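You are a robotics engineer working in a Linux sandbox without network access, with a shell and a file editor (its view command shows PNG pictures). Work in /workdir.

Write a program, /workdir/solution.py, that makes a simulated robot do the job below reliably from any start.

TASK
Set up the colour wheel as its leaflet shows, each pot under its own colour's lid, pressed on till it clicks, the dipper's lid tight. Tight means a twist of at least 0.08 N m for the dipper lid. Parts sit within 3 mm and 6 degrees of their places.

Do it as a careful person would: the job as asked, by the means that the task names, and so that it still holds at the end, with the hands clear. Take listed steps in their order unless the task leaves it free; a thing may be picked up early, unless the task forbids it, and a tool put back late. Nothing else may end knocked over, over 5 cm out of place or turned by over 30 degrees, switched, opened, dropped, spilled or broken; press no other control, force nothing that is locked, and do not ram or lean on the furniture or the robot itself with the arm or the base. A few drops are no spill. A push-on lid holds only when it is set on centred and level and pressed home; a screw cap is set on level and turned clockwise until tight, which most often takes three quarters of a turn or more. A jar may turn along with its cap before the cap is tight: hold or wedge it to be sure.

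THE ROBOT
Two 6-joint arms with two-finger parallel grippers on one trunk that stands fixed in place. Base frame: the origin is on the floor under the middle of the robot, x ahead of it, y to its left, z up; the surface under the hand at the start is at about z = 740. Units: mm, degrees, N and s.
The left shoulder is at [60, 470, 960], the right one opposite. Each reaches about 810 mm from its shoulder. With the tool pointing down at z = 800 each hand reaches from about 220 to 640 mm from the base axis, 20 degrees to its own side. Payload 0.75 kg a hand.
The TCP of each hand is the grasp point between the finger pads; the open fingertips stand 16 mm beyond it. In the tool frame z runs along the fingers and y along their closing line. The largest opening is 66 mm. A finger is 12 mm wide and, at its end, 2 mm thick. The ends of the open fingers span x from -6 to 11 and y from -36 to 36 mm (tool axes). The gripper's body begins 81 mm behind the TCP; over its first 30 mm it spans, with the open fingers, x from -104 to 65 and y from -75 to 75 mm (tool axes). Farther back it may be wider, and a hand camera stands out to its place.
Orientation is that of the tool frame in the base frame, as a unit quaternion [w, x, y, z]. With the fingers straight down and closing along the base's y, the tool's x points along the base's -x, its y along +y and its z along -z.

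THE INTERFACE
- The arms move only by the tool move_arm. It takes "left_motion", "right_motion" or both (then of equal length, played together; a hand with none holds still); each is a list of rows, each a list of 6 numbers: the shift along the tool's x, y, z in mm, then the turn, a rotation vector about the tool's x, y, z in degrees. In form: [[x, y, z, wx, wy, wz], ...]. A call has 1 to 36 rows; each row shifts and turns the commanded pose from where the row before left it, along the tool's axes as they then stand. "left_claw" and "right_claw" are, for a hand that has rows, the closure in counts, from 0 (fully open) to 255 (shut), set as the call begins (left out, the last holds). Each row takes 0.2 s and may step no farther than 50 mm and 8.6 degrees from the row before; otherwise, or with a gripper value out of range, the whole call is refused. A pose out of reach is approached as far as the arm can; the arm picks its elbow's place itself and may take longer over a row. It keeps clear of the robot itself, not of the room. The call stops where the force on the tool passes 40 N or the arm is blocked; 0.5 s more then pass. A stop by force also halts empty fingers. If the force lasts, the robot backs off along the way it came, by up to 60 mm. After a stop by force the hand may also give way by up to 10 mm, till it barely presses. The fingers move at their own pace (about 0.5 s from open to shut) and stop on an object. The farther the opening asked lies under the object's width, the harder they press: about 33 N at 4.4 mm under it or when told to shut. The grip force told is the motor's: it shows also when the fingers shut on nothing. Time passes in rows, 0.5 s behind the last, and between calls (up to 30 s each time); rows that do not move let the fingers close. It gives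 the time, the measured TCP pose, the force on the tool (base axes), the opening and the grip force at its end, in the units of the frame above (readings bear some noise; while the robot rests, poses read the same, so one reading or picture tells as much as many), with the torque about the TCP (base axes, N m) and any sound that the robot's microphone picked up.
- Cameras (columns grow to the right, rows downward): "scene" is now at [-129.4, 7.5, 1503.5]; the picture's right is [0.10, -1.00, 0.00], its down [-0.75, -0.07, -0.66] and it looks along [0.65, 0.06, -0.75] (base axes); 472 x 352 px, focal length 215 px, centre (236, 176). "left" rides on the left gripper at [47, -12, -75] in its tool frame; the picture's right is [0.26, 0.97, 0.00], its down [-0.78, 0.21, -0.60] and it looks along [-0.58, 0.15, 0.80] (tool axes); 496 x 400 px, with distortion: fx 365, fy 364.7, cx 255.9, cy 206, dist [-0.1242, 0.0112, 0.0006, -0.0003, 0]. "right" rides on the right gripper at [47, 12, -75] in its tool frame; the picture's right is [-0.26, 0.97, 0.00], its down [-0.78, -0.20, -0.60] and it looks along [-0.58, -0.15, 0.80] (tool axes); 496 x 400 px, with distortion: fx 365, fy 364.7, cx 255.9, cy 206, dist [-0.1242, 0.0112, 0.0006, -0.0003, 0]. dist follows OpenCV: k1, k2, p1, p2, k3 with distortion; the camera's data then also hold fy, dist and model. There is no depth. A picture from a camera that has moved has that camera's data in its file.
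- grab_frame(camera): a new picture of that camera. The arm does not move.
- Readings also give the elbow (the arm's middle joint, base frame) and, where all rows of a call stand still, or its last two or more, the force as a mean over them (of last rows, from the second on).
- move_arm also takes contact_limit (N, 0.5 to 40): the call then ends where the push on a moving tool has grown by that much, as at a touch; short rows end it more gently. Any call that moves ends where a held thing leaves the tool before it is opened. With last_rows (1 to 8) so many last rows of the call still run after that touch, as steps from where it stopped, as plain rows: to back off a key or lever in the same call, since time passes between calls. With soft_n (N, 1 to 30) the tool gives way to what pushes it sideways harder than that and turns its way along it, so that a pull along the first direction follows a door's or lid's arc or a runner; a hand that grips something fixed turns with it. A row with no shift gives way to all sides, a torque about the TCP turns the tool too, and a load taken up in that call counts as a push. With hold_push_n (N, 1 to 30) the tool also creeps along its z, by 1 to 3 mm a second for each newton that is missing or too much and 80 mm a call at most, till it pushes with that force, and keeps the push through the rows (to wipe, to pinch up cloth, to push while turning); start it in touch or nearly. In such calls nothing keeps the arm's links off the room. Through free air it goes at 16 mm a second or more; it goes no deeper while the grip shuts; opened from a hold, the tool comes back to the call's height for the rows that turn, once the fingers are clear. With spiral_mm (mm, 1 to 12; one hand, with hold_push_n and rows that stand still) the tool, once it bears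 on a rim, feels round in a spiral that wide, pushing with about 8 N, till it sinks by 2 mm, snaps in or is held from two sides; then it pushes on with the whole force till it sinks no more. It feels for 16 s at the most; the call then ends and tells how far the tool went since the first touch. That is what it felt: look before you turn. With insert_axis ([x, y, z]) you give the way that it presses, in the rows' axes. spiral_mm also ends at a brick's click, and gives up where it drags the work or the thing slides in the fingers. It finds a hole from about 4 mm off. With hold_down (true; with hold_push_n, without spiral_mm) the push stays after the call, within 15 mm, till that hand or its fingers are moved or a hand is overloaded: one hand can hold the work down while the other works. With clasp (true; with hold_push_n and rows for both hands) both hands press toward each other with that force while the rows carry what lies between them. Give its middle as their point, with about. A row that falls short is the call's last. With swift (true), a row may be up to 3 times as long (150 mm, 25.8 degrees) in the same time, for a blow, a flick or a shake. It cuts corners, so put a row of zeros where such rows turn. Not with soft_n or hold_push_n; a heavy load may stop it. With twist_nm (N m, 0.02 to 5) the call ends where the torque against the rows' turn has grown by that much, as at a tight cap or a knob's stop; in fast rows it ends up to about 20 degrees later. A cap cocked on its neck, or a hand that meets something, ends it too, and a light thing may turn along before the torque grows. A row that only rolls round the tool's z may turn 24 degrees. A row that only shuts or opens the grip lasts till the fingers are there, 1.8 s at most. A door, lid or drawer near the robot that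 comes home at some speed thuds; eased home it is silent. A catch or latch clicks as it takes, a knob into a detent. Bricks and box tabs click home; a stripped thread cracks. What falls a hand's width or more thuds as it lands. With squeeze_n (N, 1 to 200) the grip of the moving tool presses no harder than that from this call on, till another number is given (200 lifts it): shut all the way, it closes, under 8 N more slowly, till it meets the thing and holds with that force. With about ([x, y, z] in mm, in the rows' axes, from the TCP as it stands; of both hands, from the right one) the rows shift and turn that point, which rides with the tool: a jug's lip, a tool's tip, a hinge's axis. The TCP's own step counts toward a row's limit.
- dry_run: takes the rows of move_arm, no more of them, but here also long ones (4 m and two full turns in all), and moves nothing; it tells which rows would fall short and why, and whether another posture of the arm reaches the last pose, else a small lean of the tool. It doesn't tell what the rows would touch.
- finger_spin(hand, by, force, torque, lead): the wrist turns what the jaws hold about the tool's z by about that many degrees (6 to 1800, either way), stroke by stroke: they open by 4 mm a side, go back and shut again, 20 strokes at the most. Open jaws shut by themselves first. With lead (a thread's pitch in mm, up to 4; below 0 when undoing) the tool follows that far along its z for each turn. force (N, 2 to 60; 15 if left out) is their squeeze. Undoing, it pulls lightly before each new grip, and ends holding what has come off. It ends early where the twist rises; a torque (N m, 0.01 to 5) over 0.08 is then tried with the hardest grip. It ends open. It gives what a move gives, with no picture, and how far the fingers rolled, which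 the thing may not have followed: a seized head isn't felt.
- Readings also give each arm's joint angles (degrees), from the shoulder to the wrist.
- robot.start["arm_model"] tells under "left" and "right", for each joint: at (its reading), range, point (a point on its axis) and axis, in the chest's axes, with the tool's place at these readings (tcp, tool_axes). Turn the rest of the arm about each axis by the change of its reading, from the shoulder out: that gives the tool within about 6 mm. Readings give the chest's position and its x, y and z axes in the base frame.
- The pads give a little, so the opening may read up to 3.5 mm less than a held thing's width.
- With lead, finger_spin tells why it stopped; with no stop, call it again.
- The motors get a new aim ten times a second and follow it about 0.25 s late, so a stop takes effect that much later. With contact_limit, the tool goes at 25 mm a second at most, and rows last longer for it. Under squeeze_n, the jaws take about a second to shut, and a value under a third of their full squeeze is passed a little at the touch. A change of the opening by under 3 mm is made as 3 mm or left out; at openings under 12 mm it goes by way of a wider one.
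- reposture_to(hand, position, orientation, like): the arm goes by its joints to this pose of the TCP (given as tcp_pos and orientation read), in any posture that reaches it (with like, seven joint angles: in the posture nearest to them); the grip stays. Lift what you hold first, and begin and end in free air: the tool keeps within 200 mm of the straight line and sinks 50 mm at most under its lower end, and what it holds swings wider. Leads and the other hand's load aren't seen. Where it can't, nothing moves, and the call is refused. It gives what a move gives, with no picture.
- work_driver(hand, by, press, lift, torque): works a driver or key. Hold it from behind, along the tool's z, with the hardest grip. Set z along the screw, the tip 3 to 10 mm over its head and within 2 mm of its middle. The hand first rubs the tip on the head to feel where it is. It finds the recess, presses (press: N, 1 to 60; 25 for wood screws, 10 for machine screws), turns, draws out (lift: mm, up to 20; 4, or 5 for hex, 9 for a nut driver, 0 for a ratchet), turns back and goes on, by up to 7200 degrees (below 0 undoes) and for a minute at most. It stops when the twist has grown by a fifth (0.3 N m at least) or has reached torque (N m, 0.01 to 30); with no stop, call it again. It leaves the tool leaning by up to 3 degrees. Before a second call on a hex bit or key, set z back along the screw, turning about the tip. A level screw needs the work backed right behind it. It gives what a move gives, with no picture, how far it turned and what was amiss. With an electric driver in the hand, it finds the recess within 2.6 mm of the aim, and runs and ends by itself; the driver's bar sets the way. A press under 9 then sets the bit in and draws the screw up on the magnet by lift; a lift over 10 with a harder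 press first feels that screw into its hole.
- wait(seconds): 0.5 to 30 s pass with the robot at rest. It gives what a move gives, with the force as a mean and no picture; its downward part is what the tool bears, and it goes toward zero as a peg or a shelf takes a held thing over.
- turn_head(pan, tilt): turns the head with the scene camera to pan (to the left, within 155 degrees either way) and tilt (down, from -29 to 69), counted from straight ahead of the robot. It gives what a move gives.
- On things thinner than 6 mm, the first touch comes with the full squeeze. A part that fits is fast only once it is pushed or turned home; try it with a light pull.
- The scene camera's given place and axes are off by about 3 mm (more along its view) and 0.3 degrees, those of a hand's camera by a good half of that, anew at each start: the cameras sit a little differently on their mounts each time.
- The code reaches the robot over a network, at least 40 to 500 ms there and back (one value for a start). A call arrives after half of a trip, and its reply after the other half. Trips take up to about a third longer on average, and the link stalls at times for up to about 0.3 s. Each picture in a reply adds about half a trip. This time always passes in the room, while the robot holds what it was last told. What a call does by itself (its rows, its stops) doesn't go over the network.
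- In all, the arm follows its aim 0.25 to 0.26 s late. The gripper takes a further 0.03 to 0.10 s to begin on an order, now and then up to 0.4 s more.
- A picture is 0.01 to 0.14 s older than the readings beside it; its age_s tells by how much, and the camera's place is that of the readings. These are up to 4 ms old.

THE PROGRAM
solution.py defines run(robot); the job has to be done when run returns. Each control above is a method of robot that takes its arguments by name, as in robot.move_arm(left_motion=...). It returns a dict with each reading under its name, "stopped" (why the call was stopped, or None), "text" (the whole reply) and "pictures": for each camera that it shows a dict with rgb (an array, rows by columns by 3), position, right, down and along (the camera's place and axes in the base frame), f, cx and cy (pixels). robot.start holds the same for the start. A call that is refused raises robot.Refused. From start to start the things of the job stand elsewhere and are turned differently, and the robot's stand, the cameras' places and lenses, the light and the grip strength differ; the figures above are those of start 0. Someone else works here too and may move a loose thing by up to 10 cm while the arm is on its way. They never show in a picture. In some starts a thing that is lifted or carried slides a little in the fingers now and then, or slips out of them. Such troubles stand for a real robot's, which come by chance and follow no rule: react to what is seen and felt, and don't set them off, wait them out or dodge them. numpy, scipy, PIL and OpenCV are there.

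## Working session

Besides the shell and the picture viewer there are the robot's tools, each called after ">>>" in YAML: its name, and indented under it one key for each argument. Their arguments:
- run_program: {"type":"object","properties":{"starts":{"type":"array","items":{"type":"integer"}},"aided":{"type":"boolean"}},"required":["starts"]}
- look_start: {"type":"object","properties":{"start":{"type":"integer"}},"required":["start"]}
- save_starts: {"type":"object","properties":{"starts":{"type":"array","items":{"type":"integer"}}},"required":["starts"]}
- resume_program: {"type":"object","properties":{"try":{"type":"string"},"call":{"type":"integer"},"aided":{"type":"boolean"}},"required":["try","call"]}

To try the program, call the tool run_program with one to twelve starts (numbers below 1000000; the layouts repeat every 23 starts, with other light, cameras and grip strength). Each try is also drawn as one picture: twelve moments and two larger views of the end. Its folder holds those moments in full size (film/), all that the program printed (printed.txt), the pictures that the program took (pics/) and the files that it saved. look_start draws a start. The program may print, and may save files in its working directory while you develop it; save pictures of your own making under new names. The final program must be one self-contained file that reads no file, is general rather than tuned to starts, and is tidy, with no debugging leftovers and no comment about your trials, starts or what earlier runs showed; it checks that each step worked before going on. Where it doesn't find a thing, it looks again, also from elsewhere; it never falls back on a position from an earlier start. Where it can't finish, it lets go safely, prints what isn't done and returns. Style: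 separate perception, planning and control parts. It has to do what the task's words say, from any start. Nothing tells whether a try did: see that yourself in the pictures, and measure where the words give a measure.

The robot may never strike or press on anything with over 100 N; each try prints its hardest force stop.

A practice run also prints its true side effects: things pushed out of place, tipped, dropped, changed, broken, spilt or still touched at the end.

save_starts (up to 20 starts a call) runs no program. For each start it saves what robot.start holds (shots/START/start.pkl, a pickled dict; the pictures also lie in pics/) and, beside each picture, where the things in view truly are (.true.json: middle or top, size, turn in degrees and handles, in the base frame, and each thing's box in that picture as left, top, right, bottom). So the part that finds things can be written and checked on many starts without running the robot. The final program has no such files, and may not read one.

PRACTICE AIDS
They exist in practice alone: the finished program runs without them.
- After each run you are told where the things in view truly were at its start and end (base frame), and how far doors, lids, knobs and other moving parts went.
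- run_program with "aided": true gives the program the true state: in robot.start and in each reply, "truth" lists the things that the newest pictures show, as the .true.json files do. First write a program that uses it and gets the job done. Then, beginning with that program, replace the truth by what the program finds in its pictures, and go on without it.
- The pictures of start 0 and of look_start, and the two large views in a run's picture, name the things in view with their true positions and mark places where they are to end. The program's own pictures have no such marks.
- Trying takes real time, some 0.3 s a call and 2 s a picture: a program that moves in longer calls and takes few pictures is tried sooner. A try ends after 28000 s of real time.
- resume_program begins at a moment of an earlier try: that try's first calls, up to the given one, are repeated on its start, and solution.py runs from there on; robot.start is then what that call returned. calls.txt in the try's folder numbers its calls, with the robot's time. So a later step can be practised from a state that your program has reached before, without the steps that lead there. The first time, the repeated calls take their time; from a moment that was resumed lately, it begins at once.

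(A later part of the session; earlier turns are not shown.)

```bash
cd /workdir && cat src/a_head.py src/b_view.py
```

```text
"""Sets up the colour wheel: dipper, dipper lid, eight paint pots and their lids.

Perception finds the wheel and the parts with the cameras and calibrates both arms on the
wheel.  Planning chooses arms, grasps and resting places.  Control moves the soft arms by
their joints.  The job at the end strings these together and checks every step.

Lengths are in mm and angles in radians, unless a name or a comment says degrees.
Poses are 4x4 matrices in the base frame.
"""
import copy
from collections import namedtuple
from functools import lru_cache

import cv2
import numpy as np
from scipy.ndimage import gaussian_filter1d
from scipy.optimize import least_squares, linear_sum_assignment
from scipy.spatial.transform import Rotation

# ======================================================================================
# The set, its leaflet and the robot's hand
# ======================================================================================

# The leaflet's view from above: colours clockwise from the well with the yellow dot.
COLOURS = ("yellow", "orange", "red", "pink", "purple", "blue", "teal", "green")
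DOTTED = ("yellow", "red", "blue")
POT_ORDER = ("pink", "red", "orange", "yellow", "green", "teal", "blue", "purple")
LID_ORDER = ("green", "teal", "blue", "purple", "pink", "red", "orange", "yellow")

TABLE_Z = 740.0
MAT_Z = 752.0
MAT_HALF = np.array([160.0, 400.0])
WHEEL_Z = 769.0
WHEEL_RADIUS = 102.2
WELL_RING = 68.0
WELL_RADIUS = 16.5
WELL_DEPTH = 12.0
SOCKET_APOTHEM = 24.7
DOT_RING = 93.5
DOT_RADIUS = 6.0

# A kind of part: its greatest radius, its height, the radius of its top face, its width in the
# grip, the jaws' opening round it, and where it is pinched (below its top, behind the fingertips).
Kind = namedtuple("Kind", "name radius height face width opening depth inset")
POT = Kind("pot", 15.0, 34.0, 11.6, 28.5, 40.0, 10.5, 4.0)
LID = Kind("lid", 16.5, 10.0, 12.55, 31.5, 43.0, 6.5, 0.0)
DIPPER = Kind("dipper", 26.5, 49.5, 19.8, 43.3, 57.0, 16.0, 4.0)
CAP = Kind("dipper lid", 24.0, 12.0, 24.0, 47.9, 61.0, 6.5, 0.0)
NECK_RADIUS, NECK_HEIGHT = 13.3, 5.6
PAINT_RADIUS, PAINT_DEPTH = 13.6, 32.0
RIM_RADII = (19.1, 20.45)
HEX_APOTHEM, HEX_HEIGHTS = 23.0, (2.5, 14.5)


class Part(namedtuple("Part", "kind colour")):
    """A part of the set.  Its pose is that of the middle of its top, with z along its axis."""

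    def __str__(self):
        return f"{self.colour} {self.kind.name}".strip()


THE_DIPPER, THE_CAP = Part(DIPPER, ""), Part(CAP, "")
STEPS = (THE_DIPPER, THE_CAP, *(Part(POT, c) for c in POT_ORDER), *(Part(LID, c) for c in LID_ORDER))

# How far a lid's top stands above what it closes: laid on, and home.
LID_LAID, LID_HOME = 4.6, 3.0
CAP_LAID, CAP_HOME = 8.7, 4.5

HANDS = ("left", "right")
STAND_FRONT, STAND_TOP = 182.0, 832.0
FULL_OPENING = 66.0
# Outline of a finger as (x, distance out from its pad, z) in the tool frame.
FINGER_TIP = np.array([[-1.7, 0.07, 16.55], [8.2, 0.07, 16.55]])
FINGER_BACK = np.array([[-2.22, 0.07, 15.0], [-20.23, 5.1, -35.0]])
FINGER_FRONT = np.array([[8.22, 3.03, 15.0], [13.3, 13.72, -10.0]])
TIP = np.array([3.2, 0.0, 16.5])


# ======================================================================================
# Geometry
# ======================================================================================

UP = np.array([0.0, 0.0, 1.0])
rad = np.radians


def unit(v):
    return v / (np.linalg.norm(v, axis=-1, keepdims=True) + 1e-12)


def wrap(angle, period=2 * np.pi):
    return (angle + period / 2) % period - period / 2


def turn(vector):
    """Rotation matrix of a rotation vector."""
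    return cv2.Rodrigues(np.asarray(vector, float).reshape(3))[0]


def turn_of(matrix):
    """Rotation vector of a rotation matrix."""
    return Rotation.from_matrix(matrix).as_rotvec()


def turn_y(angle):
    c, s = np.cos(angle), np.sin(angle)
    return np.array([[c, 0.0, s], [0.0, 1.0, 0.0], [-s, 0.0, c]])


def turn_z(angle):
    c, s = np.cos(angle), np.sin(angle)
    return np.array([[c, -s, 0.0], [s, c, 0.0], [0.0, 0.0, 1.0]])


def turn_onto(a, b):
    """The least rotation that takes direction a to direction b."""
    return turn(unit(np.cross(a, b)) * angle_between(a, b))


def angle_between(a, b):
    return np.arctan2(np.linalg.norm(np.cross(a, b)), np.dot(a, b))


def nearest_rotation(matrix):
    u, _, vt = np.linalg.svd(matrix)
    return u @ vt


def heading(v):
    return np.arctan2(v[1], v[0])


def direction(angle):
    """Level unit vector(s) with that heading."""
    return np.stack([np.cos(angle), np.sin(angle), np.zeros_like(angle, float)], -1)


def frame(rotation, position):
    pose = np.eye(4)
    pose[:3, :3] = rotation
    pose[:3, 3] = position
    return pose


def inverse(pose):
    return frame(pose[:3, :3].T, -pose[:3, :3].T @ pose[:3, 3])


def apply(pose, points):
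    return np.asarray(points, float) @ pose[:3, :3].T + pose[:3, 3]


def shifted(pose, shift):
    return frame(pose[:3, :3], pose[:3, 3] + shift)


def nudged(pose, step):
    """The pose shifted by step[:3] and turned about its origin by step[3:] (base axes)."""
    return frame(turn(step[3:]) @ pose[:3, :3], pose[:3, 3] + step[:3])


def step_between(a, b):
    """The step that nudges pose a to pose b."""
    return np.r_[b[:3, 3] - a[:3, 3], turn_of(b[:3, :3] @ a[:3, :3].T)]


def attitude(yaw, pitch):
    """Tool rotation with the fingers leaning from straight down towards the heading yaw."""
    return turn_z(yaw) @ turn_y(np.pi - pitch)


def backed(tool, distance):
    """The tool's pose drawn back along its fingers and a little upwards."""
    return shifted(tool, distance * unit(0.4 * UP - tool[:3, 2]))


def tilt_of(pose):
    return angle_between(pose[:3, 2], UP)


def levelled(pose, z):
    """The pose set upright, at that height."""
    return frame(turn_onto(pose[:3, 2], UP) @ pose[:3, :3], np.r_[pose[:2, 3], z])


def stance(top, axis):
    """Pose of a round part with that axis, its x axis in the upright plane through the axis."""
    return frame(turn_z(heading(axis)) @ turn_y(angle_between(axis, UP)), top)


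def ring(radius, count, z=0.0):
    """Points on a circle round the z axis, and their outward directions."""
    outward = direction((np.arange(count) + 0.5) * 2 * np.pi / count)
    return radius * outward + z * UP, outward


class Chain:
    """Kinematics of an arm.  Its angles are: heading, lean of the upper arm, bend of the
    elbow, roll of the forearm, bend of the wrist and roll of the tool."""

    def __init__(self, shoulder, lengths, zeros=np.zeros(6)):
        self.shoulder = np.asarray(shoulder, float)
        self.lengths = np.asarray(lengths, float)
        self.zeros = zeros

    def links(self, angles):
        """The joints' axes, a point on each of them, and the tool's pose."""
        q = angles + self.zeros
        base = turn_z(q[0])
        forearm = base @ turn_y(q[1] + q[2])
        rolled = forearm @ turn_z(q[3])
        tool = rolled @ turn_y(q[4]) @ turn_z(q[5])
        elbow = self.shoulder + self.lengths[0] * (base @ turn_y(q[1]))[:, 2]
        wrist = elbow + self.lengths[1] * forearm[:, 2]
        axes = np.array([UP, base[:, 1], base[:, 1], forearm[:, 2], rolled[:, 1], tool[:, 2]])
        points = np.array([self.shoulder, self.shoulder, elbow, wrist, wrist, wrist])
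        return axes, points, frame(tool, wrist + self.lengths[2] * tool[:, 2])

    def pose(self, angles):
        return self.links(angles)[2]

    def jacobian(self, angles):
        axes, points, tool = self.links(angles)
        return np.vstack([np.cross(axes, tool[:3, 3] - points).T, axes.T])

    def solve(self, pose):
        """Angles for a pose, elbow up; the elbow comes out straight where it is too far."""
        upper, fore, hand = self.lengths
        reach = pose[:3, 3] - hand * pose[:3, 2] - self.shoulder
        azimuth = heading(reach)
        cosine = (reach @ reach - upper ** 2 - fore ** 2) / (2 * upper * fore)
        bend = np.arccos(min(1.0, max(-1.0, cosine)))
        lean = (np.arctan2(np.hypot(reach[0], reach[1]), reach[2])
                - np.arctan2(fore * np.sin(bend), upper + fore * np.cos(bend)))
        rest = (turn_z(azimuth) @ turn_y(lean + bend)).T @ pose[:3, :3]
        wrist = (np.arctan2(rest[1, 2], rest[0, 2]), np.arccos(min(1.0, rest[2, 2])),
                 np.arctan2(rest[2, 1], -rest[2, 0]))
        return np.array([azimuth, lean, bend, *wrist]) - self.zeros

    def corrected(self, errors):
        """This chain with errors in its zeros (6), its shoulder's place (3) and lengths (3)."""
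        return Chain(self.shoulder + errors[6:9], self.lengths + errors[9:12], errors[:6])


# ======================================================================================
# Perception: pictures and edges
# ======================================================================================

def finger_line(line, side, opening, along):
    """Tool-frame points at the fractions `along` of a line on one finger."""
    points = line[0] + np.asarray(along)[:, None] * (line[1] - line[0])
    return (points + [0.0, opening / 2, 0.0]) * [1.0, side, 1.0]


def camera_pose(picture):
    axes = np.array([picture["right"], picture["down"], picture["along"]], float).T
    return frame(nearest_rotation(axes), picture["position"])


class View:
    """A picture together with the pose of its camera."""

    def __init__(self, picture, pose):
        self.image = np.asarray(picture["rgb"], np.float32)
        self.focal = np.array([picture["f"], picture.get("fy", picture["f"])], float)
        self.centre = np.array([picture["cx"], picture["cy"]], float) - 0.5
        self.distortion = np.array(picture.get("dist", np.zeros(5)), float)
        self.pose = pose
        self.open = np.ones(self.image.shape[:2], np.float32)

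    @property
    def eye(self):
        return self.pose[:3, 3]

    def project(self, points):
        local = (points - self.eye) @ self.pose[:3, :3]
        depth = np.maximum(local[..., 2], 1e-3)
        x, y = local[..., 0] / depth, local[..., 1] / depth
        k1, k2, p1, p2, k3 = self.distortion
        r2 = np.minimum(x * x + y * y, 2.5)
        gain = 1 + r2 * (k1 + r2 * (k2 + r2 * k3))
        bent = np.stack([x * gain + 2 * p1 * x * y + p2 * (r2 + 2 * x * x),
                         y * gain + 2 * p2 * x * y + p1 * (r2 + 2 * y * y)], -1)
        return np.clip(bent * self.focal + self.centre, -1e4, 1e4)

    def rays(self, pixels):
        """Unit directions, in base axes, of the lines of sight through the pixels."""
        pixels = np.asarray(pixels, float)
        matrix = np.diag([*self.focal, 1.0])
        matrix[:2, 2] = self.centre
        flat = cv2.undistortPointsIter(pixels.reshape(-1, 1, 2), matrix, self.distortion,
                                       None, None, (3, 30, 1e-9)).reshape(pixels.shape)
        return unit(np.concatenate([flat, np.ones_like(flat[..., :1])], -1)) @ self.pose[:3, :3].T

    def on_level(self, pixels, z):
        rays = self.rays(pixels)
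        return self.eye + rays * (z - self.eye[2]) / np.minimum(rays[..., 2:], -1e-3)

    def sample(self, pixels, layer=None):
        """Values of the picture, or of a layer of its size, at a list or grid of pixels."""
        grid = np.asarray(pixels, np.float32)
        if grid.ndim == 2:
            return self.sample(grid[None], layer)[0]
        return cv2.remap(self.image if layer is None else layer, grid[..., 0], grid[..., 1],
                         cv2.INTER_LINEAR, borderMode=cv2.BORDER_CONSTANT)

    def shows(self, points):
        return self.sample(self.project(points), self.open) > 0.99

    def without(self, bodies):
        """This view with the convex outlines of some sets of points marked as covered."""
        other = copy.copy(self)
        other.open = self.open.copy()
        for points in bodies:
            if ((points - self.eye) @ self.pose[:3, 2]).min() > 20:
                hull = cv2.convexHull(np.round(self.project(points)).astype(np.int32))
                cv2.fillConvexPoly(other.open, hull, 0.0)
                cv2.polylines(other.open, [hull], True, 0.0, 3)
        return other

    def hide_fingers(self, tool, opening):
        for side in (-1, 1):
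            outline = np.vstack([finger_line(FINGER_FRONT, side, opening, np.linspace(2.8, 0, 12)),
                                 finger_line(FINGER_TIP, side, opening, [1.0, 0.0]),
                                 finger_line(FINGER_BACK, side, opening, np.linspace(0, 1.6, 12))])
            pixels = self.project(apply(tool, outline))
            corner = [pixels[0, 0] + side * 500, pixels[-1, 1] + 500]
            polygon = np.round(np.vstack([pixels, corner])).astype(np.int32)
            cv2.fillPoly(self.open, [polygon], 0.0)
            cv2.polylines(self.open, [polygon], True, 0.0, 5)


def warmth(colours):
    """High on bright wood, low on the grey mat."""
    return 1.5 * np.log(colours[..., 0] + 10) - np.log(colours[..., 2] + 10)


class Overhead:
    """A view redrawn as from straight above, on a square grid round a centre and on its level."""

    def __init__(self, view, centre, half, pitch):
        self.pitch, self.centre = pitch, centre
        self.grid = self.offsets(half) + centre
        pixels = view.project(self.grid)
        self.colours = view.sample(pixels)
        self.seen = (view.sample(pixels, view.open) > 0.99).astype(np.float32)

    def offsets(self, half):
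        count = int(half / self.pitch)
        x, y = np.meshgrid(*[np.arange(-count, count + 1) * self.pitch] * 2, indexing="ij")
        return np.stack([x, y, np.zeros_like(x)], -1)

    def mean(self, layer, zone):
        """A layer's mean over a zone round each point, and the share of the zone in view."""
        kernel = (zone / zone.sum()).astype(np.float32)
        total, cover = (cv2.filter2D(a.astype(np.float32), -1, kernel, borderType=cv2.BORDER_CONSTANT)
                        for a in (layer * self.seen, self.seen))
        return total / (cover + 1e-3), cover

    def contrast(self, layer, high, low, least=1.0):
        """How much a layer is higher in one zone than in another; it fades where less than the
        share `least` of them is in view."""
        (first, first_cover), (second, second_cover) = self.mean(layer, high), self.mean(layer, low)
        return (first - second) * np.clip(np.minimum(first_cover, second_cover) / least, 0, 1) ** 4

    def roundness(self, inner, outer):
        """How well edges run along a ring round each point, from -1 to 1."""
        colours = cv2.GaussianBlur(np.log(self.colours + 10), (0, 0), 0.7)
        slope = np.gradient(colours, axis=0) + 1j * np.gradient(colours, axis=1)
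        edges = (slope ** 2).sum(2) / ((np.abs(slope) ** 2).sum(2) + 0.003) * cv2.erode(self.seen, np.ones((7, 7)))
        offsets = self.offsets(outer) @ [1, 1j, 0]
        zone = (np.abs(offsets) > inner) & (np.abs(offsets) < outer)
        kernel = zone * np.exp(2j * np.angle(offsets)) / zone.sum()
        return sum(cv2.filter2D(part(edges).astype(np.float32), -1, part(kernel).astype(np.float32),
                                borderType=cv2.BORDER_CONSTANT) for part in (np.real, np.imag))

    def peak(self, layer, reach=np.inf):
        """A layer's highest value within reach of the centre, and its place."""
        layer = np.where(np.abs(self.grid - self.centre).max(2) <= reach, layer, -np.inf)
        index = np.unravel_index(layer.argmax(), layer.shape)
        return layer[index], self.grid[index]


DARKER, BRIGHTER, WHITER, WARMER, ANY = range(5)


class Outline:
    """Edges expected on a body, in its own frame: points, the edges' directions there, the
    way across them, and how the picture changes when going that way."""

    def __init__(self):
        self.points, self.along, self.across = np.zeros((3, 0, 3))
        self.change = np.zeros(0, int)

    def add(self, points, along, across, change):
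        self.points = np.vstack([self.points, points])
        self.along = np.vstack([self.along, np.broadcast_to(along, points.shape)])
        self.across = np.vstack([self.across, np.broadcast_to(across, points.shape)])
        self.change = np.r_[self.change, np.full(len(points), change)]
        return self

    def add_circle(self, centre, radius, count, change, keep=None):
        points, outward = ring(radius, count)
        if keep is not None:
            points, outward = points[keep(outward)], outward[keep(outward)]
        return self.add(points + centre, np.cross(UP, outward), outward, change)


def find_edges(view, pose, outline, span):
    """Looks up to `span` pixels across each point of a posed outline for its edge.
    Gives the edges' pixels, their normals, which were in view and which were found."""
    points = apply(pose, outline.points)
    pixels = view.project(points)
    along = view.project(points + 0.05 * unit(outline.along) @ pose[:3, :3].T) - pixels
    across = view.project(points + 0.05 * outline.across @ pose[:3, :3].T) - pixels
    normals = unit(along[:, ::-1] * [1, -1])
    normals *= np.where((normals * across).sum(1) < 0, -1, 1)[:, None]
    offsets = np.arange(-span - 3, span + 3.1, 0.5)
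    probes = pixels[:, None] + offsets[None, :, None] * normals[:, None]
    clear = view.sample(probes, view.open) > 0.99
    slope = 2 * gaussian_filter1d(view.sample(probes), 2, axis=1, order=1)
    inside = view.sample(pixels - 3 * normals)
    lacking = inside.max(1, keepdims=True) - inside + 1.0
    whitening = (slope * (lacking / lacking.sum(1, keepdims=True))[:, None]).sum(2)
    choices = [-slope.mean(2), slope.mean(2), whitening, slope[..., 0] - slope[..., 2], np.sqrt((slope ** 2).mean(2))]
    strength = np.choose(outline.change[:, None], choices)
    before, middle, after = strength[:, 5:-7], strength[:, 6:-6], strength[:, 7:-5]
    peak = (middle >= before) & (middle > after) & (middle > 2.0) & clear[:, 3:-9] & clear[:, 9:-3]
    enough = np.maximum(8.0, 0.5 * np.where(peak, middle, 0).max(1, keepdims=True))
    score = np.where(peak, np.minimum(middle, enough) * np.exp(-(offsets[6:-6] / span) ** 2), 0)
    best = score.argmax(1)
    a, b, c = (s[np.arange(len(best)), best] for s in (before, middle, after))
    distance = offsets[best + 6] + 0.25 * np.clip((a - c) / np.minimum(a - 2 * b + c, -1e-6), -2, 2)
    in_view = clear[:, len(offsets) // 2]
    return pixels + distance[:, None] * normals, normals, in_view, in_view & (score.max(1) > 0)


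class Fit:
    """A fitted pose, with how many outline points were in view and how many lay on edges."""

    def __init__(self, pose, in_view, matched):
        self.pose, self.in_view, self.matched = pose, in_view, matched

    @property
    def share(self):
        return self.matched / max(self.in_view, 1)


def fit_outline(views, pose, outline, spans, doubt, prior=None, slack=0.8):
    """Fits a body's pose to the edges in one or more views, searching ever closer.
    `doubt` is the spread of the prior pose: shifts and turns along the base axes.
    `outline` may be a function of the view and the pose, for edges that depend on them.
    An edge within `slack` pixels of its place counts as a match."""
    prior = pose if prior is None else prior
    stiffness = np.diag(1 / np.square(doubt))
    in_view, errors = 0, np.zeros(0)
    for span in spans:
        sightings, in_view = [], 0
        for view in views:
            shape = outline(view, pose) if callable(outline) else outline
            pixels, normals, visible, found = find_edges(view, pose, shape, span)
            sightings.append((view, shape.points[found], pixels[found], normals[found]))
            in_view += visible.sum()

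        def misfit(trial):
            return np.concatenate([((view.project(apply(trial, points)) - pixels) * normals).sum(1)
                                   for view, points, pixels, normals in sightings])

        scale = max(0.75 * slack, span / 3)
        for _ in range(3):
            errors = misfit(pose)
            slopes = np.stack([(misfit(nudged(pose, step)) - errors) / step.sum()
                               for step in np.diag([0.01] * 3 + [1e-4] * 3)], 1)
            weights = 1 / (1 + (errors / scale) ** 2) ** 2 / (2 * scale) ** 2
            pull = slopes.T @ (weights * errors) + stiffness @ step_between(prior, pose)
            pose = nudged(pose, -np.linalg.solve(slopes.T @ (slopes * weights[:, None]) + stiffness, pull))
        errors = misfit(pose)
    return Fit(pose, in_view, int((np.abs(errors) < slack).sum()))


def doubt_of(level, height, tilt, spin):
    """Spread of a pose: mm sideways and in height, degrees of tilt and of spin."""
    return np.array([level, level, height, rad(tilt), rad(tilt), rad(spin)])


def locate_camera(pictures, mount):
    """The camera's pose on the hand, from the fingers' outline in its (picture, opening)s."""
    views = {View(picture, mount): opening for picture, opening in pictures}

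    def fingers(view, _):
        outline = Outline()
        for side in (-1, 1):
            for line, ends, across in ((FINGER_TIP, (0.2, 0.8), (0, -side, 1)),
                                       (FINGER_BACK, (0, 1), (-1, -side, 0)),
                                       (FINGER_FRONT, (0, 1), (1, 0, 1))):
                points = finger_line(line, side, views[view], np.linspace(*ends, 8))
                outline.add(points, points[1] - points[0], across, BRIGHTER)
        return outline

    fit = fit_outline(list(views), np.eye(4), fingers, (16, 10, 6, 3, 2), doubt_of(3, 3, 0.01, 0.01))
    return inverse(fit.pose) @ mount


# ======================================================================================
# Perception: the mat and the wheel
# ======================================================================================

def search_mat(view, centre):
    """The pose of the grey mat, which lies under the given point, on the wooden table."""
    plan = Overhead(view, np.r_[centre[:2], MAT_Z], 800, 6.0)
    best = (-np.inf, None)
    for spin in rad(np.arange(-12, 13, 2)):
        off = (np.abs(plan.offsets(480) @ turn_z(spin))[..., :2] - MAT_HALF).max(2)
        score, place = plan.peak(plan.contrast(warmth(plan.colours), abs(off - 14) < 12, abs(off + 14) < 12, 0.5), 300)
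        best = max(best, (score, frame(turn_z(spin), place)), key=lambda found: found[0])
    return best[1]


def mat_outline():
    outline = Outline()
    for outward in direction(np.arange(4) * np.pi / 2):
        along = np.cross(UP, outward)
        spread = np.abs(along[:2]) @ MAT_HALF - 15
        outline.add(outward * np.r_[MAT_HALF, 0.0] + np.arange(-spread, spread, 12)[:, None] * along, along, outward, WARMER)
    return outline


def well_direction(colour):
    """Direction of a colour's well in the wheel's frame, whose x points at the yellow dot."""
    return direction(-COLOURS.index(colour) * np.pi / 4)


def wheel_outline(empty_wells=COLOURS, empty_socket=True, dots=True):
    outline = Outline().add_circle(0.0, WHEEL_RADIUS, 160, DARKER)
    for colour in empty_wells:
        outline.add_circle(WELL_RING * well_direction(colour), WELL_RADIUS, 36, BRIGHTER)
    for colour in DOTTED if dots else ():
        outline.add_circle(DOT_RING * well_direction(colour), DOT_RADIUS, 20, ANY)
    for normal in direction(np.pi / 6 + np.arange(6 if empty_socket else 0) * np.pi / 3):
        along = np.cross(UP, normal)
        outline.add(SOCKET_APOTHEM * normal + np.linspace(-11, 11, 10)[:, None] * along,
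                    along, normal, BRIGHTER)
    return outline


def search_wheel(view, guess, reach, empty_wells=COLOURS):
    """Finds the bright wheel and its dark wells within `reach` of a guessed pose and within a
    sixteenth of a turn.  Gives its pose and its contrast, about 1 at best."""
    plan = Overhead(view, guess[:3, 3], reach + WHEEL_RADIUS + 14, 1.5)
    light = np.log(plan.colours.mean(2) + 10)
    wood = (plan.colours[..., 0] > 1.15 * plan.colours[..., 2]).astype(np.float32)
    radius = np.linalg.norm(plan.offsets(23), axis=2)
    well = (np.tanh(2 * plan.contrast(light, abs(radius - 20) < 2.5, radius < 14))
            * plan.mean(wood, radius < 22.5)[0] ** 4)
    radius = np.linalg.norm(plan.offsets(WHEEL_RADIUS + 14), axis=2) - WHEEL_RADIUS
    rim = np.tanh(4 * plan.contrast(warmth(plan.colours), abs(radius + 7) < 5, abs(radius - 8) < 5, least=0.3))
    best = (-np.inf, guess)
    for spin in rad(np.arange(-21, 24, 3)):
        rotation = turn_z(spin) @ guess[:3, :3]
        shifts = [np.round(WELL_RING / plan.pitch * rotation @ well_direction(c)).astype(int) for c in empty_wells]
        total = (3 * rim + sum(np.roll(well, -shift[:2], (0, 1)) for shift in shifts)) / (3 + len(shifts))
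        score, place = plan.peak(total - 0.02 * abs(spin), reach)
        best = max(best, (score, frame(rotation, place)), key=lambda found: found[0])
    return best[1], best[0]


def orient_wheel(views, pose):
    """Turns a wheel pose by eighths so that its x points at the yellow dot."""
    spots = np.vstack([np.zeros((1, 3)), ring(2.5, 6)[0]])
    tints = np.zeros((8, 3))
    for view in views:
        for index, colour in enumerate(COLOURS):
            dot = apply(pose, DOT_RING * well_direction(colour) + spots)
            wood = apply(pose, DOT_RING * turn_z(0.2) @ well_direction(colour) + spots)
            if view.shows(np.vstack([dot, wood])).all():
                dot, wood = (np.log(view.sample(view.project(p)).mean(0) + 10) for p in (dot, wood))
                tints[index] += dot - wood
    tints -= tints.mean(1, keepdims=True)
    expected = {"yellow": (0.3, 0.5, -0.8), "red": (0.8, -0.6, -0.2), "blue": (-0.6, -0.2, 0.8)}
    scores = [sum(tints[(COLOURS.index(colour) + k) % 8] @ expected[colour] for colour in DOTTED)
              for k in range(8)]
    return pose @ frame(turn_z(-np.argmax(scores) * np.pi / 4), 0.0)


def sight_bare_wheel(view, guess, oriented):
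    """The empty wheel's pose as a camera sees it whose own pose is far from sure; None if it
    isn't there.  Unless the guess is `oriented`, its turn is found from the dots."""
    doubt = doubt_of(10, 10, 5, 5)
    pose, contrast = search_wheel(view, guess, 140)
    if contrast < 0.3:
        return None
    pose = fit_outline([view], pose, wheel_outline(empty_socket=False, dots=False), (14, 10, 6, 4), doubt).pose
    fit = fit_outline([view], pose if oriented else orient_wheel([view], pose), wheel_outline(), (8, 5, 3, 2), doubt)
    return fit.pose if fit.matched > 120 and fit.share > 0.55 else None


ArmModel = namedtuple("ArmModel", "chain mount sightings")
ARM_DOUBT = np.r_[rad([1.0, 0.6, 0.6, 2.5, 2.0, 4.0]), [1.5] * 3, 1.2, 1.2, 0.4, [0.3] * 3, rad([0.2] * 3)]


def fit_arms(models, wheel):
    """Fits the errors of one arm or both to their sightings of the wheel, each being joint angles
    and the wheel's pose as seen from the camera.  Gives each arm's true chain and camera mount,
    the wheel's pose and the greatest misfit in mm."""
    spread = np.r_[doubt_of(30, 0.2, 0.05, 10), np.tile(ARM_DOUBT, len(models))]
    weights = np.outer([2.5 / max(1.0, np.linalg.norm(seen[:3, 3]) / 200)
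                        for model in models for _, seen in model.sightings], [1, 1, 1, 150, 150, 150])

    def unpack(scaled):
        errors = scaled * spread
        return ([(model.chain.corrected(own[:12]), nudged(model.mount, own[12:]))
                 for model, own in zip(models, errors[6:].reshape(len(models), -1))], nudged(wheel, errors[:6]))

    def steps(scaled):
        truths, true_wheel = unpack(scaled)
        return np.array([step_between(true_wheel, chain.pose(angles) @ mount @ seen)
                         for model, (chain, mount) in zip(models, truths) for angles, seen in model.sightings])

    best = least_squares(lambda scaled: np.r_[scaled, (steps(scaled) * weights).ravel()], np.zeros(len(spread)),
                         method="lm", xtol=1e-4, ftol=1e-4).x
    return (*unpack(best), np.abs(steps(best)[:, :3]).max())
```

```bash
cd /workdir && cat src/c_parts.py
```

```text
# ======================================================================================
# Perception: the parts
# ======================================================================================

HUES = np.array([53.0, 22.0, 1.0, 329.0, 270.0, 229.0, 183.0, 104.0])

Sighting = namedtuple("Sighting", "part eye pose quality")


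def facing(view, pose):
    """The camera as seen from a part: its direction across the part's axis, and the sine of its
    height above the part's top."""
    toward = unit(apply(inverse(pose), view.eye))
    return unit(toward * [1, 1, 0]), toward[2]


def pot_outline(view, pose):
    """The paint's edge in the top; for a pot that lies, also round its side."""
    near, rise = facing(view, pose)
    outline = Outline()
    if rise > 0.3:
        outline.add_circle(0.0, POT.face, 48, WHITER)
    if tilt_of(pose) > rad(45) or rise <= 0.3:
        side = np.cross(UP, near)
        angles = rad(np.linspace(-60, 60, 16))[:, None]
        arc = near * np.cos(angles) + side * np.sin(angles)
        outline.add(NECK_RADIUS * arc - NECK_HEIGHT * UP, np.cross(UP, arc), UP, WHITER)
        if rise < 0.6:
            outline.add(PAINT_RADIUS * arc - PAINT_DEPTH * UP, np.cross(UP, arc), -UP, WHITER)
            for out in (side, -side):
                outline.add(PAINT_RADIUS * out + near - np.linspace(9, 29, 14)[:, None] * UP, UP, out, WHITER)
    return outline


def lid_outline(view, pose):
    return Outline().add_circle(0.0, LID.face, 48, WHITER)


def dipper_outline(view, pose):
    near, _ = facing(view, pose)
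    return (Outline().add_circle(0.0, RIM_RADII[0], 60, ANY)
            .add_circle(0.0, RIM_RADII[1], 60, ANY, lambda outward: outward @ near < 0.0))


def cap_outline(view, pose):
    near, _ = facing(view, pose)
    return (Outline().add_circle(0.0, CAP.radius, 60, BRIGHTER, lambda outward: outward @ near < 0.1)
            .add_circle((0.5 - CAP.height) * UP, CAP.radius, 60, BRIGHTER, lambda outward: outward @ near > 0.3))


OUTLINES = {POT: pot_outline, LID: lid_outline, DIPPER: dipper_outline, CAP: cap_outline}


def fit_part(view, kind, guess, reach, doubt=None):
    """Fits a part that is within `reach` mm of a guessed pose; without a doubt, a resting one."""
    scale = view.focal[0] / np.linalg.norm(guess[:3, 3] - view.eye)
    spans = [round(reach * scale / 1.7 ** k) for k in range(6) if reach * scale / 1.7 ** k > 3] + [3, 2]
    slack = scale * (1.0 if kind is POT and tilt_of(guess) > rad(45) else 0.35)
    doubt = resting_doubt(guess) if doubt is None else doubt
    return fit_outline([view], guess, OUTLINES[kind], spans, doubt, slack=max(0.8, slack))


def resting_doubt(pose):
    """How far from a guess a part may be that lies, leans or stands."""
    if tilt_of(pose) > rad(60):
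        return doubt_of(5, 0.5, 0.5, 15)
    return doubt_of(5, 3, 6, 0.01) if tilt_of(pose) > rad(8) else doubt_of(5, 0.5, 0.3, 0.01)


def ways_to_rest(view, table, kind, pixel):
    """The poses in which a part's top could show round a pixel: upright or, for a lid, leaning
    down from an edge."""
    ways = []
    for level in (WHEEL_Z, MAT_Z, TABLE_Z):
        top = view.on_level(pixel, level + kind.height)
        if table.floor(top, 4.0) >= level >= table.floor(top, kind.radius - 10):
            ways.append(frame(np.eye(3), top))
    points, outward = ring(kind.radius + 4, 24)
    levels = table.floor(view.on_level(pixel, MAT_Z + kind.height / 2) + points)
    if kind.height < kind.radius and np.ptp(levels) > 0:
        downhill = unit((levels.mean() - levels) @ outward)
        ways.append(stance(view.on_level(pixel, levels.min() + kind.height + kind.radius / 2.3), UP + 0.6 * downhill))
    return ways


def colours_at(view, pose, points):
    """The picture's colours at those points of a part that are in view."""
    points = apply(pose, points)
    return view.sample(view.project(points))[view.shows(points)]


def hsv_of(colour):
    return cv2.cvtColor(np.float32([[colour]]), cv2.COLOR_RGB2HSV)[0, 0]


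def colour_index(hue):
    return np.abs(wrap(np.asarray(hue)[..., None] - HUES, 360)).argmin(-1)


def paint_and_white(view, kind, pose):
    """Colours seen on a pot's or lid's paint, and on its white rim."""
    near, rise = facing(view, pose)
    if rise > 0.5:
        return colours_at(view, pose, ring(8.0, 16)[0]), colours_at(view, pose, ring(1.09 * kind.face, 24)[0])
    arc = np.array([turn_z(angle) @ near for angle in rad(np.arange(-40, 41, 10))])
    return (colours_at(view, pose, PAINT_RADIUS * arc - 18 * UP), colours_at(view, pose, NECK_RADIUS * arc - 3 * UP))


def colour_of(view, kind, pose):
    """The colour of a pot or lid in that pose; None unless paint lies beside white there."""
    paint, white = paint_and_white(view, kind, pose)
    if min(len(paint), len(white)) < 4:
        return None
    paint, white = np.median(paint, 0), white[white.min(1).argsort()[-len(white) // 3]]
    (hue, saturation, _), tinge = hsv_of(paint), hsv_of(white)[1]
    if saturation > 0.14 and tinge < min(0.3, 0.6 * saturation) and white.min() > max(120, paint.min() + 30):
        return COLOURS[colour_index(hue)]
    return None


def kind_by_rim(view, pose, face):
    """Whether a coloured top of that radius has a lid's broad white rim or a pot's narrow one."""
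    paint, *rim = (colours_at(view, pose, ring(share * face, 32)[0]).min(1) for share in (0.7, 1.06, 1.12, 1.18))
    white = np.percentile(np.concatenate(rim), 90)
    return POT if white - np.percentile(rim[-1], 35) > 0.26 * (white - np.median(paint)) else LID


def patches(view, masks, areas, level):
    """Middles, in pixels, of the compact patches in some masks whose area in mm² is in a range."""
    found = []
    for mask in masks:
        _, _, stats, middles = cv2.connectedComponentsWithStats((mask & (view.open > 0)).astype(np.uint8), connectivity=4)
        compact = (stats[:, 4] > 80) & (stats[:, 4] > 0.45 * stats[:, 2] * stats[:, 3])
        for size, middle in zip(stats[1:, 4][compact[1:]], middles[1:][compact[1:]]):
            sight = view.on_level(middle, level) - view.eye
            area = size * (sight @ view.pose[:3, 2] / view.focal[0]) ** 2
            if areas[0] < area < areas[1] and all(np.linalg.norm(middle - other) > 4 for other in found):
                found.append(middle)
    return found


def standing_at(view, table, pixel, height):
    """The point on a pixel's line of sight that is that high above what lies under it."""
    for level in (WHEEL_Z, MAT_Z, TABLE_Z):
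        point = view.on_level(pixel, level + height)
        if table.floor(point) >= level:
            return point


def sight_standing(view, table, pixel):
    """Sightings of a pot or lid whose top shows round a pixel."""
    found = []
    for kind in (POT, LID):
        for guess in ways_to_rest(view, table, kind, pixel):
            fit = fit_part(view, kind, guess, 4.0)
            colour = colour_of(view, kind, fit.pose) if fit.in_view > 42 and fit.share > 0.65 else None
            if colour and kind_by_rim(view, fit.pose, kind.face) is kind:
                found.append(Sighting(Part(kind, colour), view.eye, fit.pose, fit.share))
    return found


def sight_lying(view, table, pixel):
    """Sightings of a lying pot whose side shows round a pixel."""
    middle = standing_at(view, table, pixel, POT.radius)
    axes = direction(rad(np.arange(0, 360, 5)))
    around = view.sample(view.project(middle + 8 * UP + np.arange(12.0, 22.0)[:, None, None] * axes))
    whiteness = (2 * around.min(2) - around.max(2)).max(0)
    axis = axes[gaussian_filter1d(whiteness, 4, mode="wrap").argmax()]
    fit = fit_part(view, POT, stance(middle + 22 * axis, axis), 5.0)
    colour = colour_of(view, POT, fit.pose) if fit.matched > 36 and fit.share > 0.65 else None
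    return [Sighting(Part(POT, colour), view.eye, fit.pose, 0.6 * fit.share)] if colour else []


def sight_painted(view, table):
    """The pots and lids in a view."""
    hue, saturation, value = cv2.split(cv2.cvtColor(cv2.GaussianBlur(view.image, (0, 0), 0.7), cv2.COLOR_RGB2HSV))
    index = np.where(value > 40, colour_index(np.arange(361))[hue.astype(int)], -1)
    masks = [(index == k) & (saturation > least) for least in (0.62, 0.48, 0.34, 0.22, 0.13) for k in range(len(HUES))]
    found = []
    for pixel in patches(view, masks, (200, 1300), WHEEL_Z):
        if table.holds(view.on_level(pixel, WHEEL_Z)):
            found += sight_standing(view, table, pixel) or sight_lying(view, table, pixel)
    return found


def sight_cap(view, table):
    """Sightings of the black lid."""
    value = cv2.GaussianBlur(view.image, (0, 0), 1.0).max(2)
    found = []
    for pixel in patches(view, [value < most for most in (60, 80, 100, 120)], (1100, 3000), MAT_Z):
        middle = standing_at(view, table, pixel, CAP.height / 2)
        if table.holds(middle):
            fit = fit_part(view, CAP, frame(np.eye(3), middle + CAP.height / 2 * UP), 6.0, doubt_of(5, 1, 5, 0.01))
            if fit.matched > 28 and fit.share > 0.6:
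                found.append(Sighting(THE_CAP, view.eye, fit.pose, fit.matched / 56))
    return found


def search_rim(view, centre, reach):
    """The likeliest place for the dipper's rim near a centre and on its level: a round edge about
    a bright, colourless inside.  Gives its score, about 0.7 at best, and the place."""
    plan = Overhead(view, centre, reach + 32, 0.6)
    radius = np.linalg.norm(plan.offsets(30), axis=2)
    brighter = plan.contrast(np.log(plan.colours.min(2) + 10), radius < 17, abs(radius - 25) < 4, 0.7)
    tinge = plan.mean(1 - plan.colours.min(2) / (plan.colours.max(2) + 1), radius < 10)[0]
    likely = np.clip(0.8 + 4 * brighter, 0, 1) * np.clip(2.8 - 10 * tinge, 0, 1)
    return plan.peak(plan.roundness(18.2, 20.6) * np.maximum(likely, 0.8 * (reach < 20)), reach)


def sight_dipper(view, table):
    score, middle = search_rim(view, view.on_level(view.centre, MAT_Z + DIPPER.height), 140)
    if score < 0.42 or not table.holds(middle):
        return []
    guess = frame(np.eye(3), standing_at(view, table, view.project(middle), DIPPER.height))
    return [Sighting(THE_DIPPER, view.eye, fit_part(view, DIPPER, guess, 1.0).pose, score)]


def sight_parts(view, table):
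    """Sightings of the parts that aren't seated yet."""
    view = view.without([apply(table.wheel @ seat, part_shape(part.kind)) for part, seat in table.seated.items()])
    found = sight_painted(view, table)
    found += [] if THE_CAP in table.seated else sight_cap(view, table)
    found += [] if THE_DIPPER in table.seated else sight_dipper(view, table)
    return [sighting for sighting in found if sighting.part not in table.seated]


def mistaken(sighting, poses):
    """Whether a sighting shows the top of another part, of the same colour, whose pose is known."""
    sight = unit(sighting.pose[:3, 3] - sighting.eye)
    return any(part != sighting.part and part.colour == sighting.part.colour
               and np.linalg.norm(np.cross(sight, pose[:3, 3] - sighting.eye)) < 10 for part, pose in poses.items())


def agree(sightings):
    """The pose of each part on which most sightings agree."""
    def support(one):
        return one.quality / 2 + sum(other.quality for other in sightings if other.part == one.part
                                     and np.linalg.norm(other.pose[:3, 3] - one.pose[:3, 3]) < 8
                                     and angle_between(other.pose[:3, 2], one.pose[:3, 2]) < rad(15))

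    poses = {}
    for sighting in sorted(sightings, key=support, reverse=True):
        if sighting.part not in poses and not mistaken(sighting, poses):
            poses[sighting.part] = sighting.pose
    return poses


def recognise(view, part, guess, doubt=None):
    """The pose of a part that is expected within about 8 mm of a guess; None if it isn't there."""
    if part.kind is DIPPER:
        score, middle = search_rim(view, guess[:3, 3], 8)
        return fit_part(view, DIPPER, frame(guess[:3, :3], middle), 1.0, doubt).pose if score > 0.25 else None
    fits = []
    for offset in np.vstack([np.zeros(3), ring(6.0, 6)[0]]):
        fits.append(fit_part(view, part.kind, shifted(guess, offset), 4.0, doubt))
        if fits[-1].share > 0.85:
            break
    fit = max(fits, key=lambda fit: fit.matched)
    if fit.matched < 18 or fit.share < 0.55:
        return None
    if part.colour:
        paint = paint_and_white(view, part.kind, fit.pose)[0]
        if len(paint) == 0 or abs(wrap(hsv_of(paint.mean(0))[0] - HUES[COLOURS.index(part.colour)], 360)) > 35:
            return None
    return fit.pose


def orient_dipper(sights):
    """The heading of a flat of the dipper's foot, from (view, pose)s of the standing dipper."""
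    spins = rad(np.arange(0, 60, 0.5))
    normals = direction(spins[:, None] + np.arange(6) * np.pi / 3)[:, :, None]
    edges = HEX_APOTHEM * normals + np.linspace(-12, 12, 12)[:, None] * np.cross(UP, normals)
    scores = np.zeros(len(spins))
    for view, pose in sights:
        near = normals @ unit((view.eye - pose[:3, 3]) * [1, 1, 0]) > 0.1
        for height in HEX_HEIGHTS:
            points = pose[:3, 3] + edges + (height - DIPPER.height) * UP
            inside, outside = (view.sample(view.project(points + step * normals).reshape(len(spins), -1, 2)).mean(2)
                               for step in (-0.7, 0.7))
            drop = np.tanh(5 * np.log((inside + 10) / (outside + 10))).reshape(points.shape[:3])
            scores += (drop * near * view.shows(points.reshape(len(spins), -1, 3)).reshape(drop.shape)).sum((1, 2))
    return spins[gaussian_filter1d(scores, 3, mode="wrap").argmax()]
```

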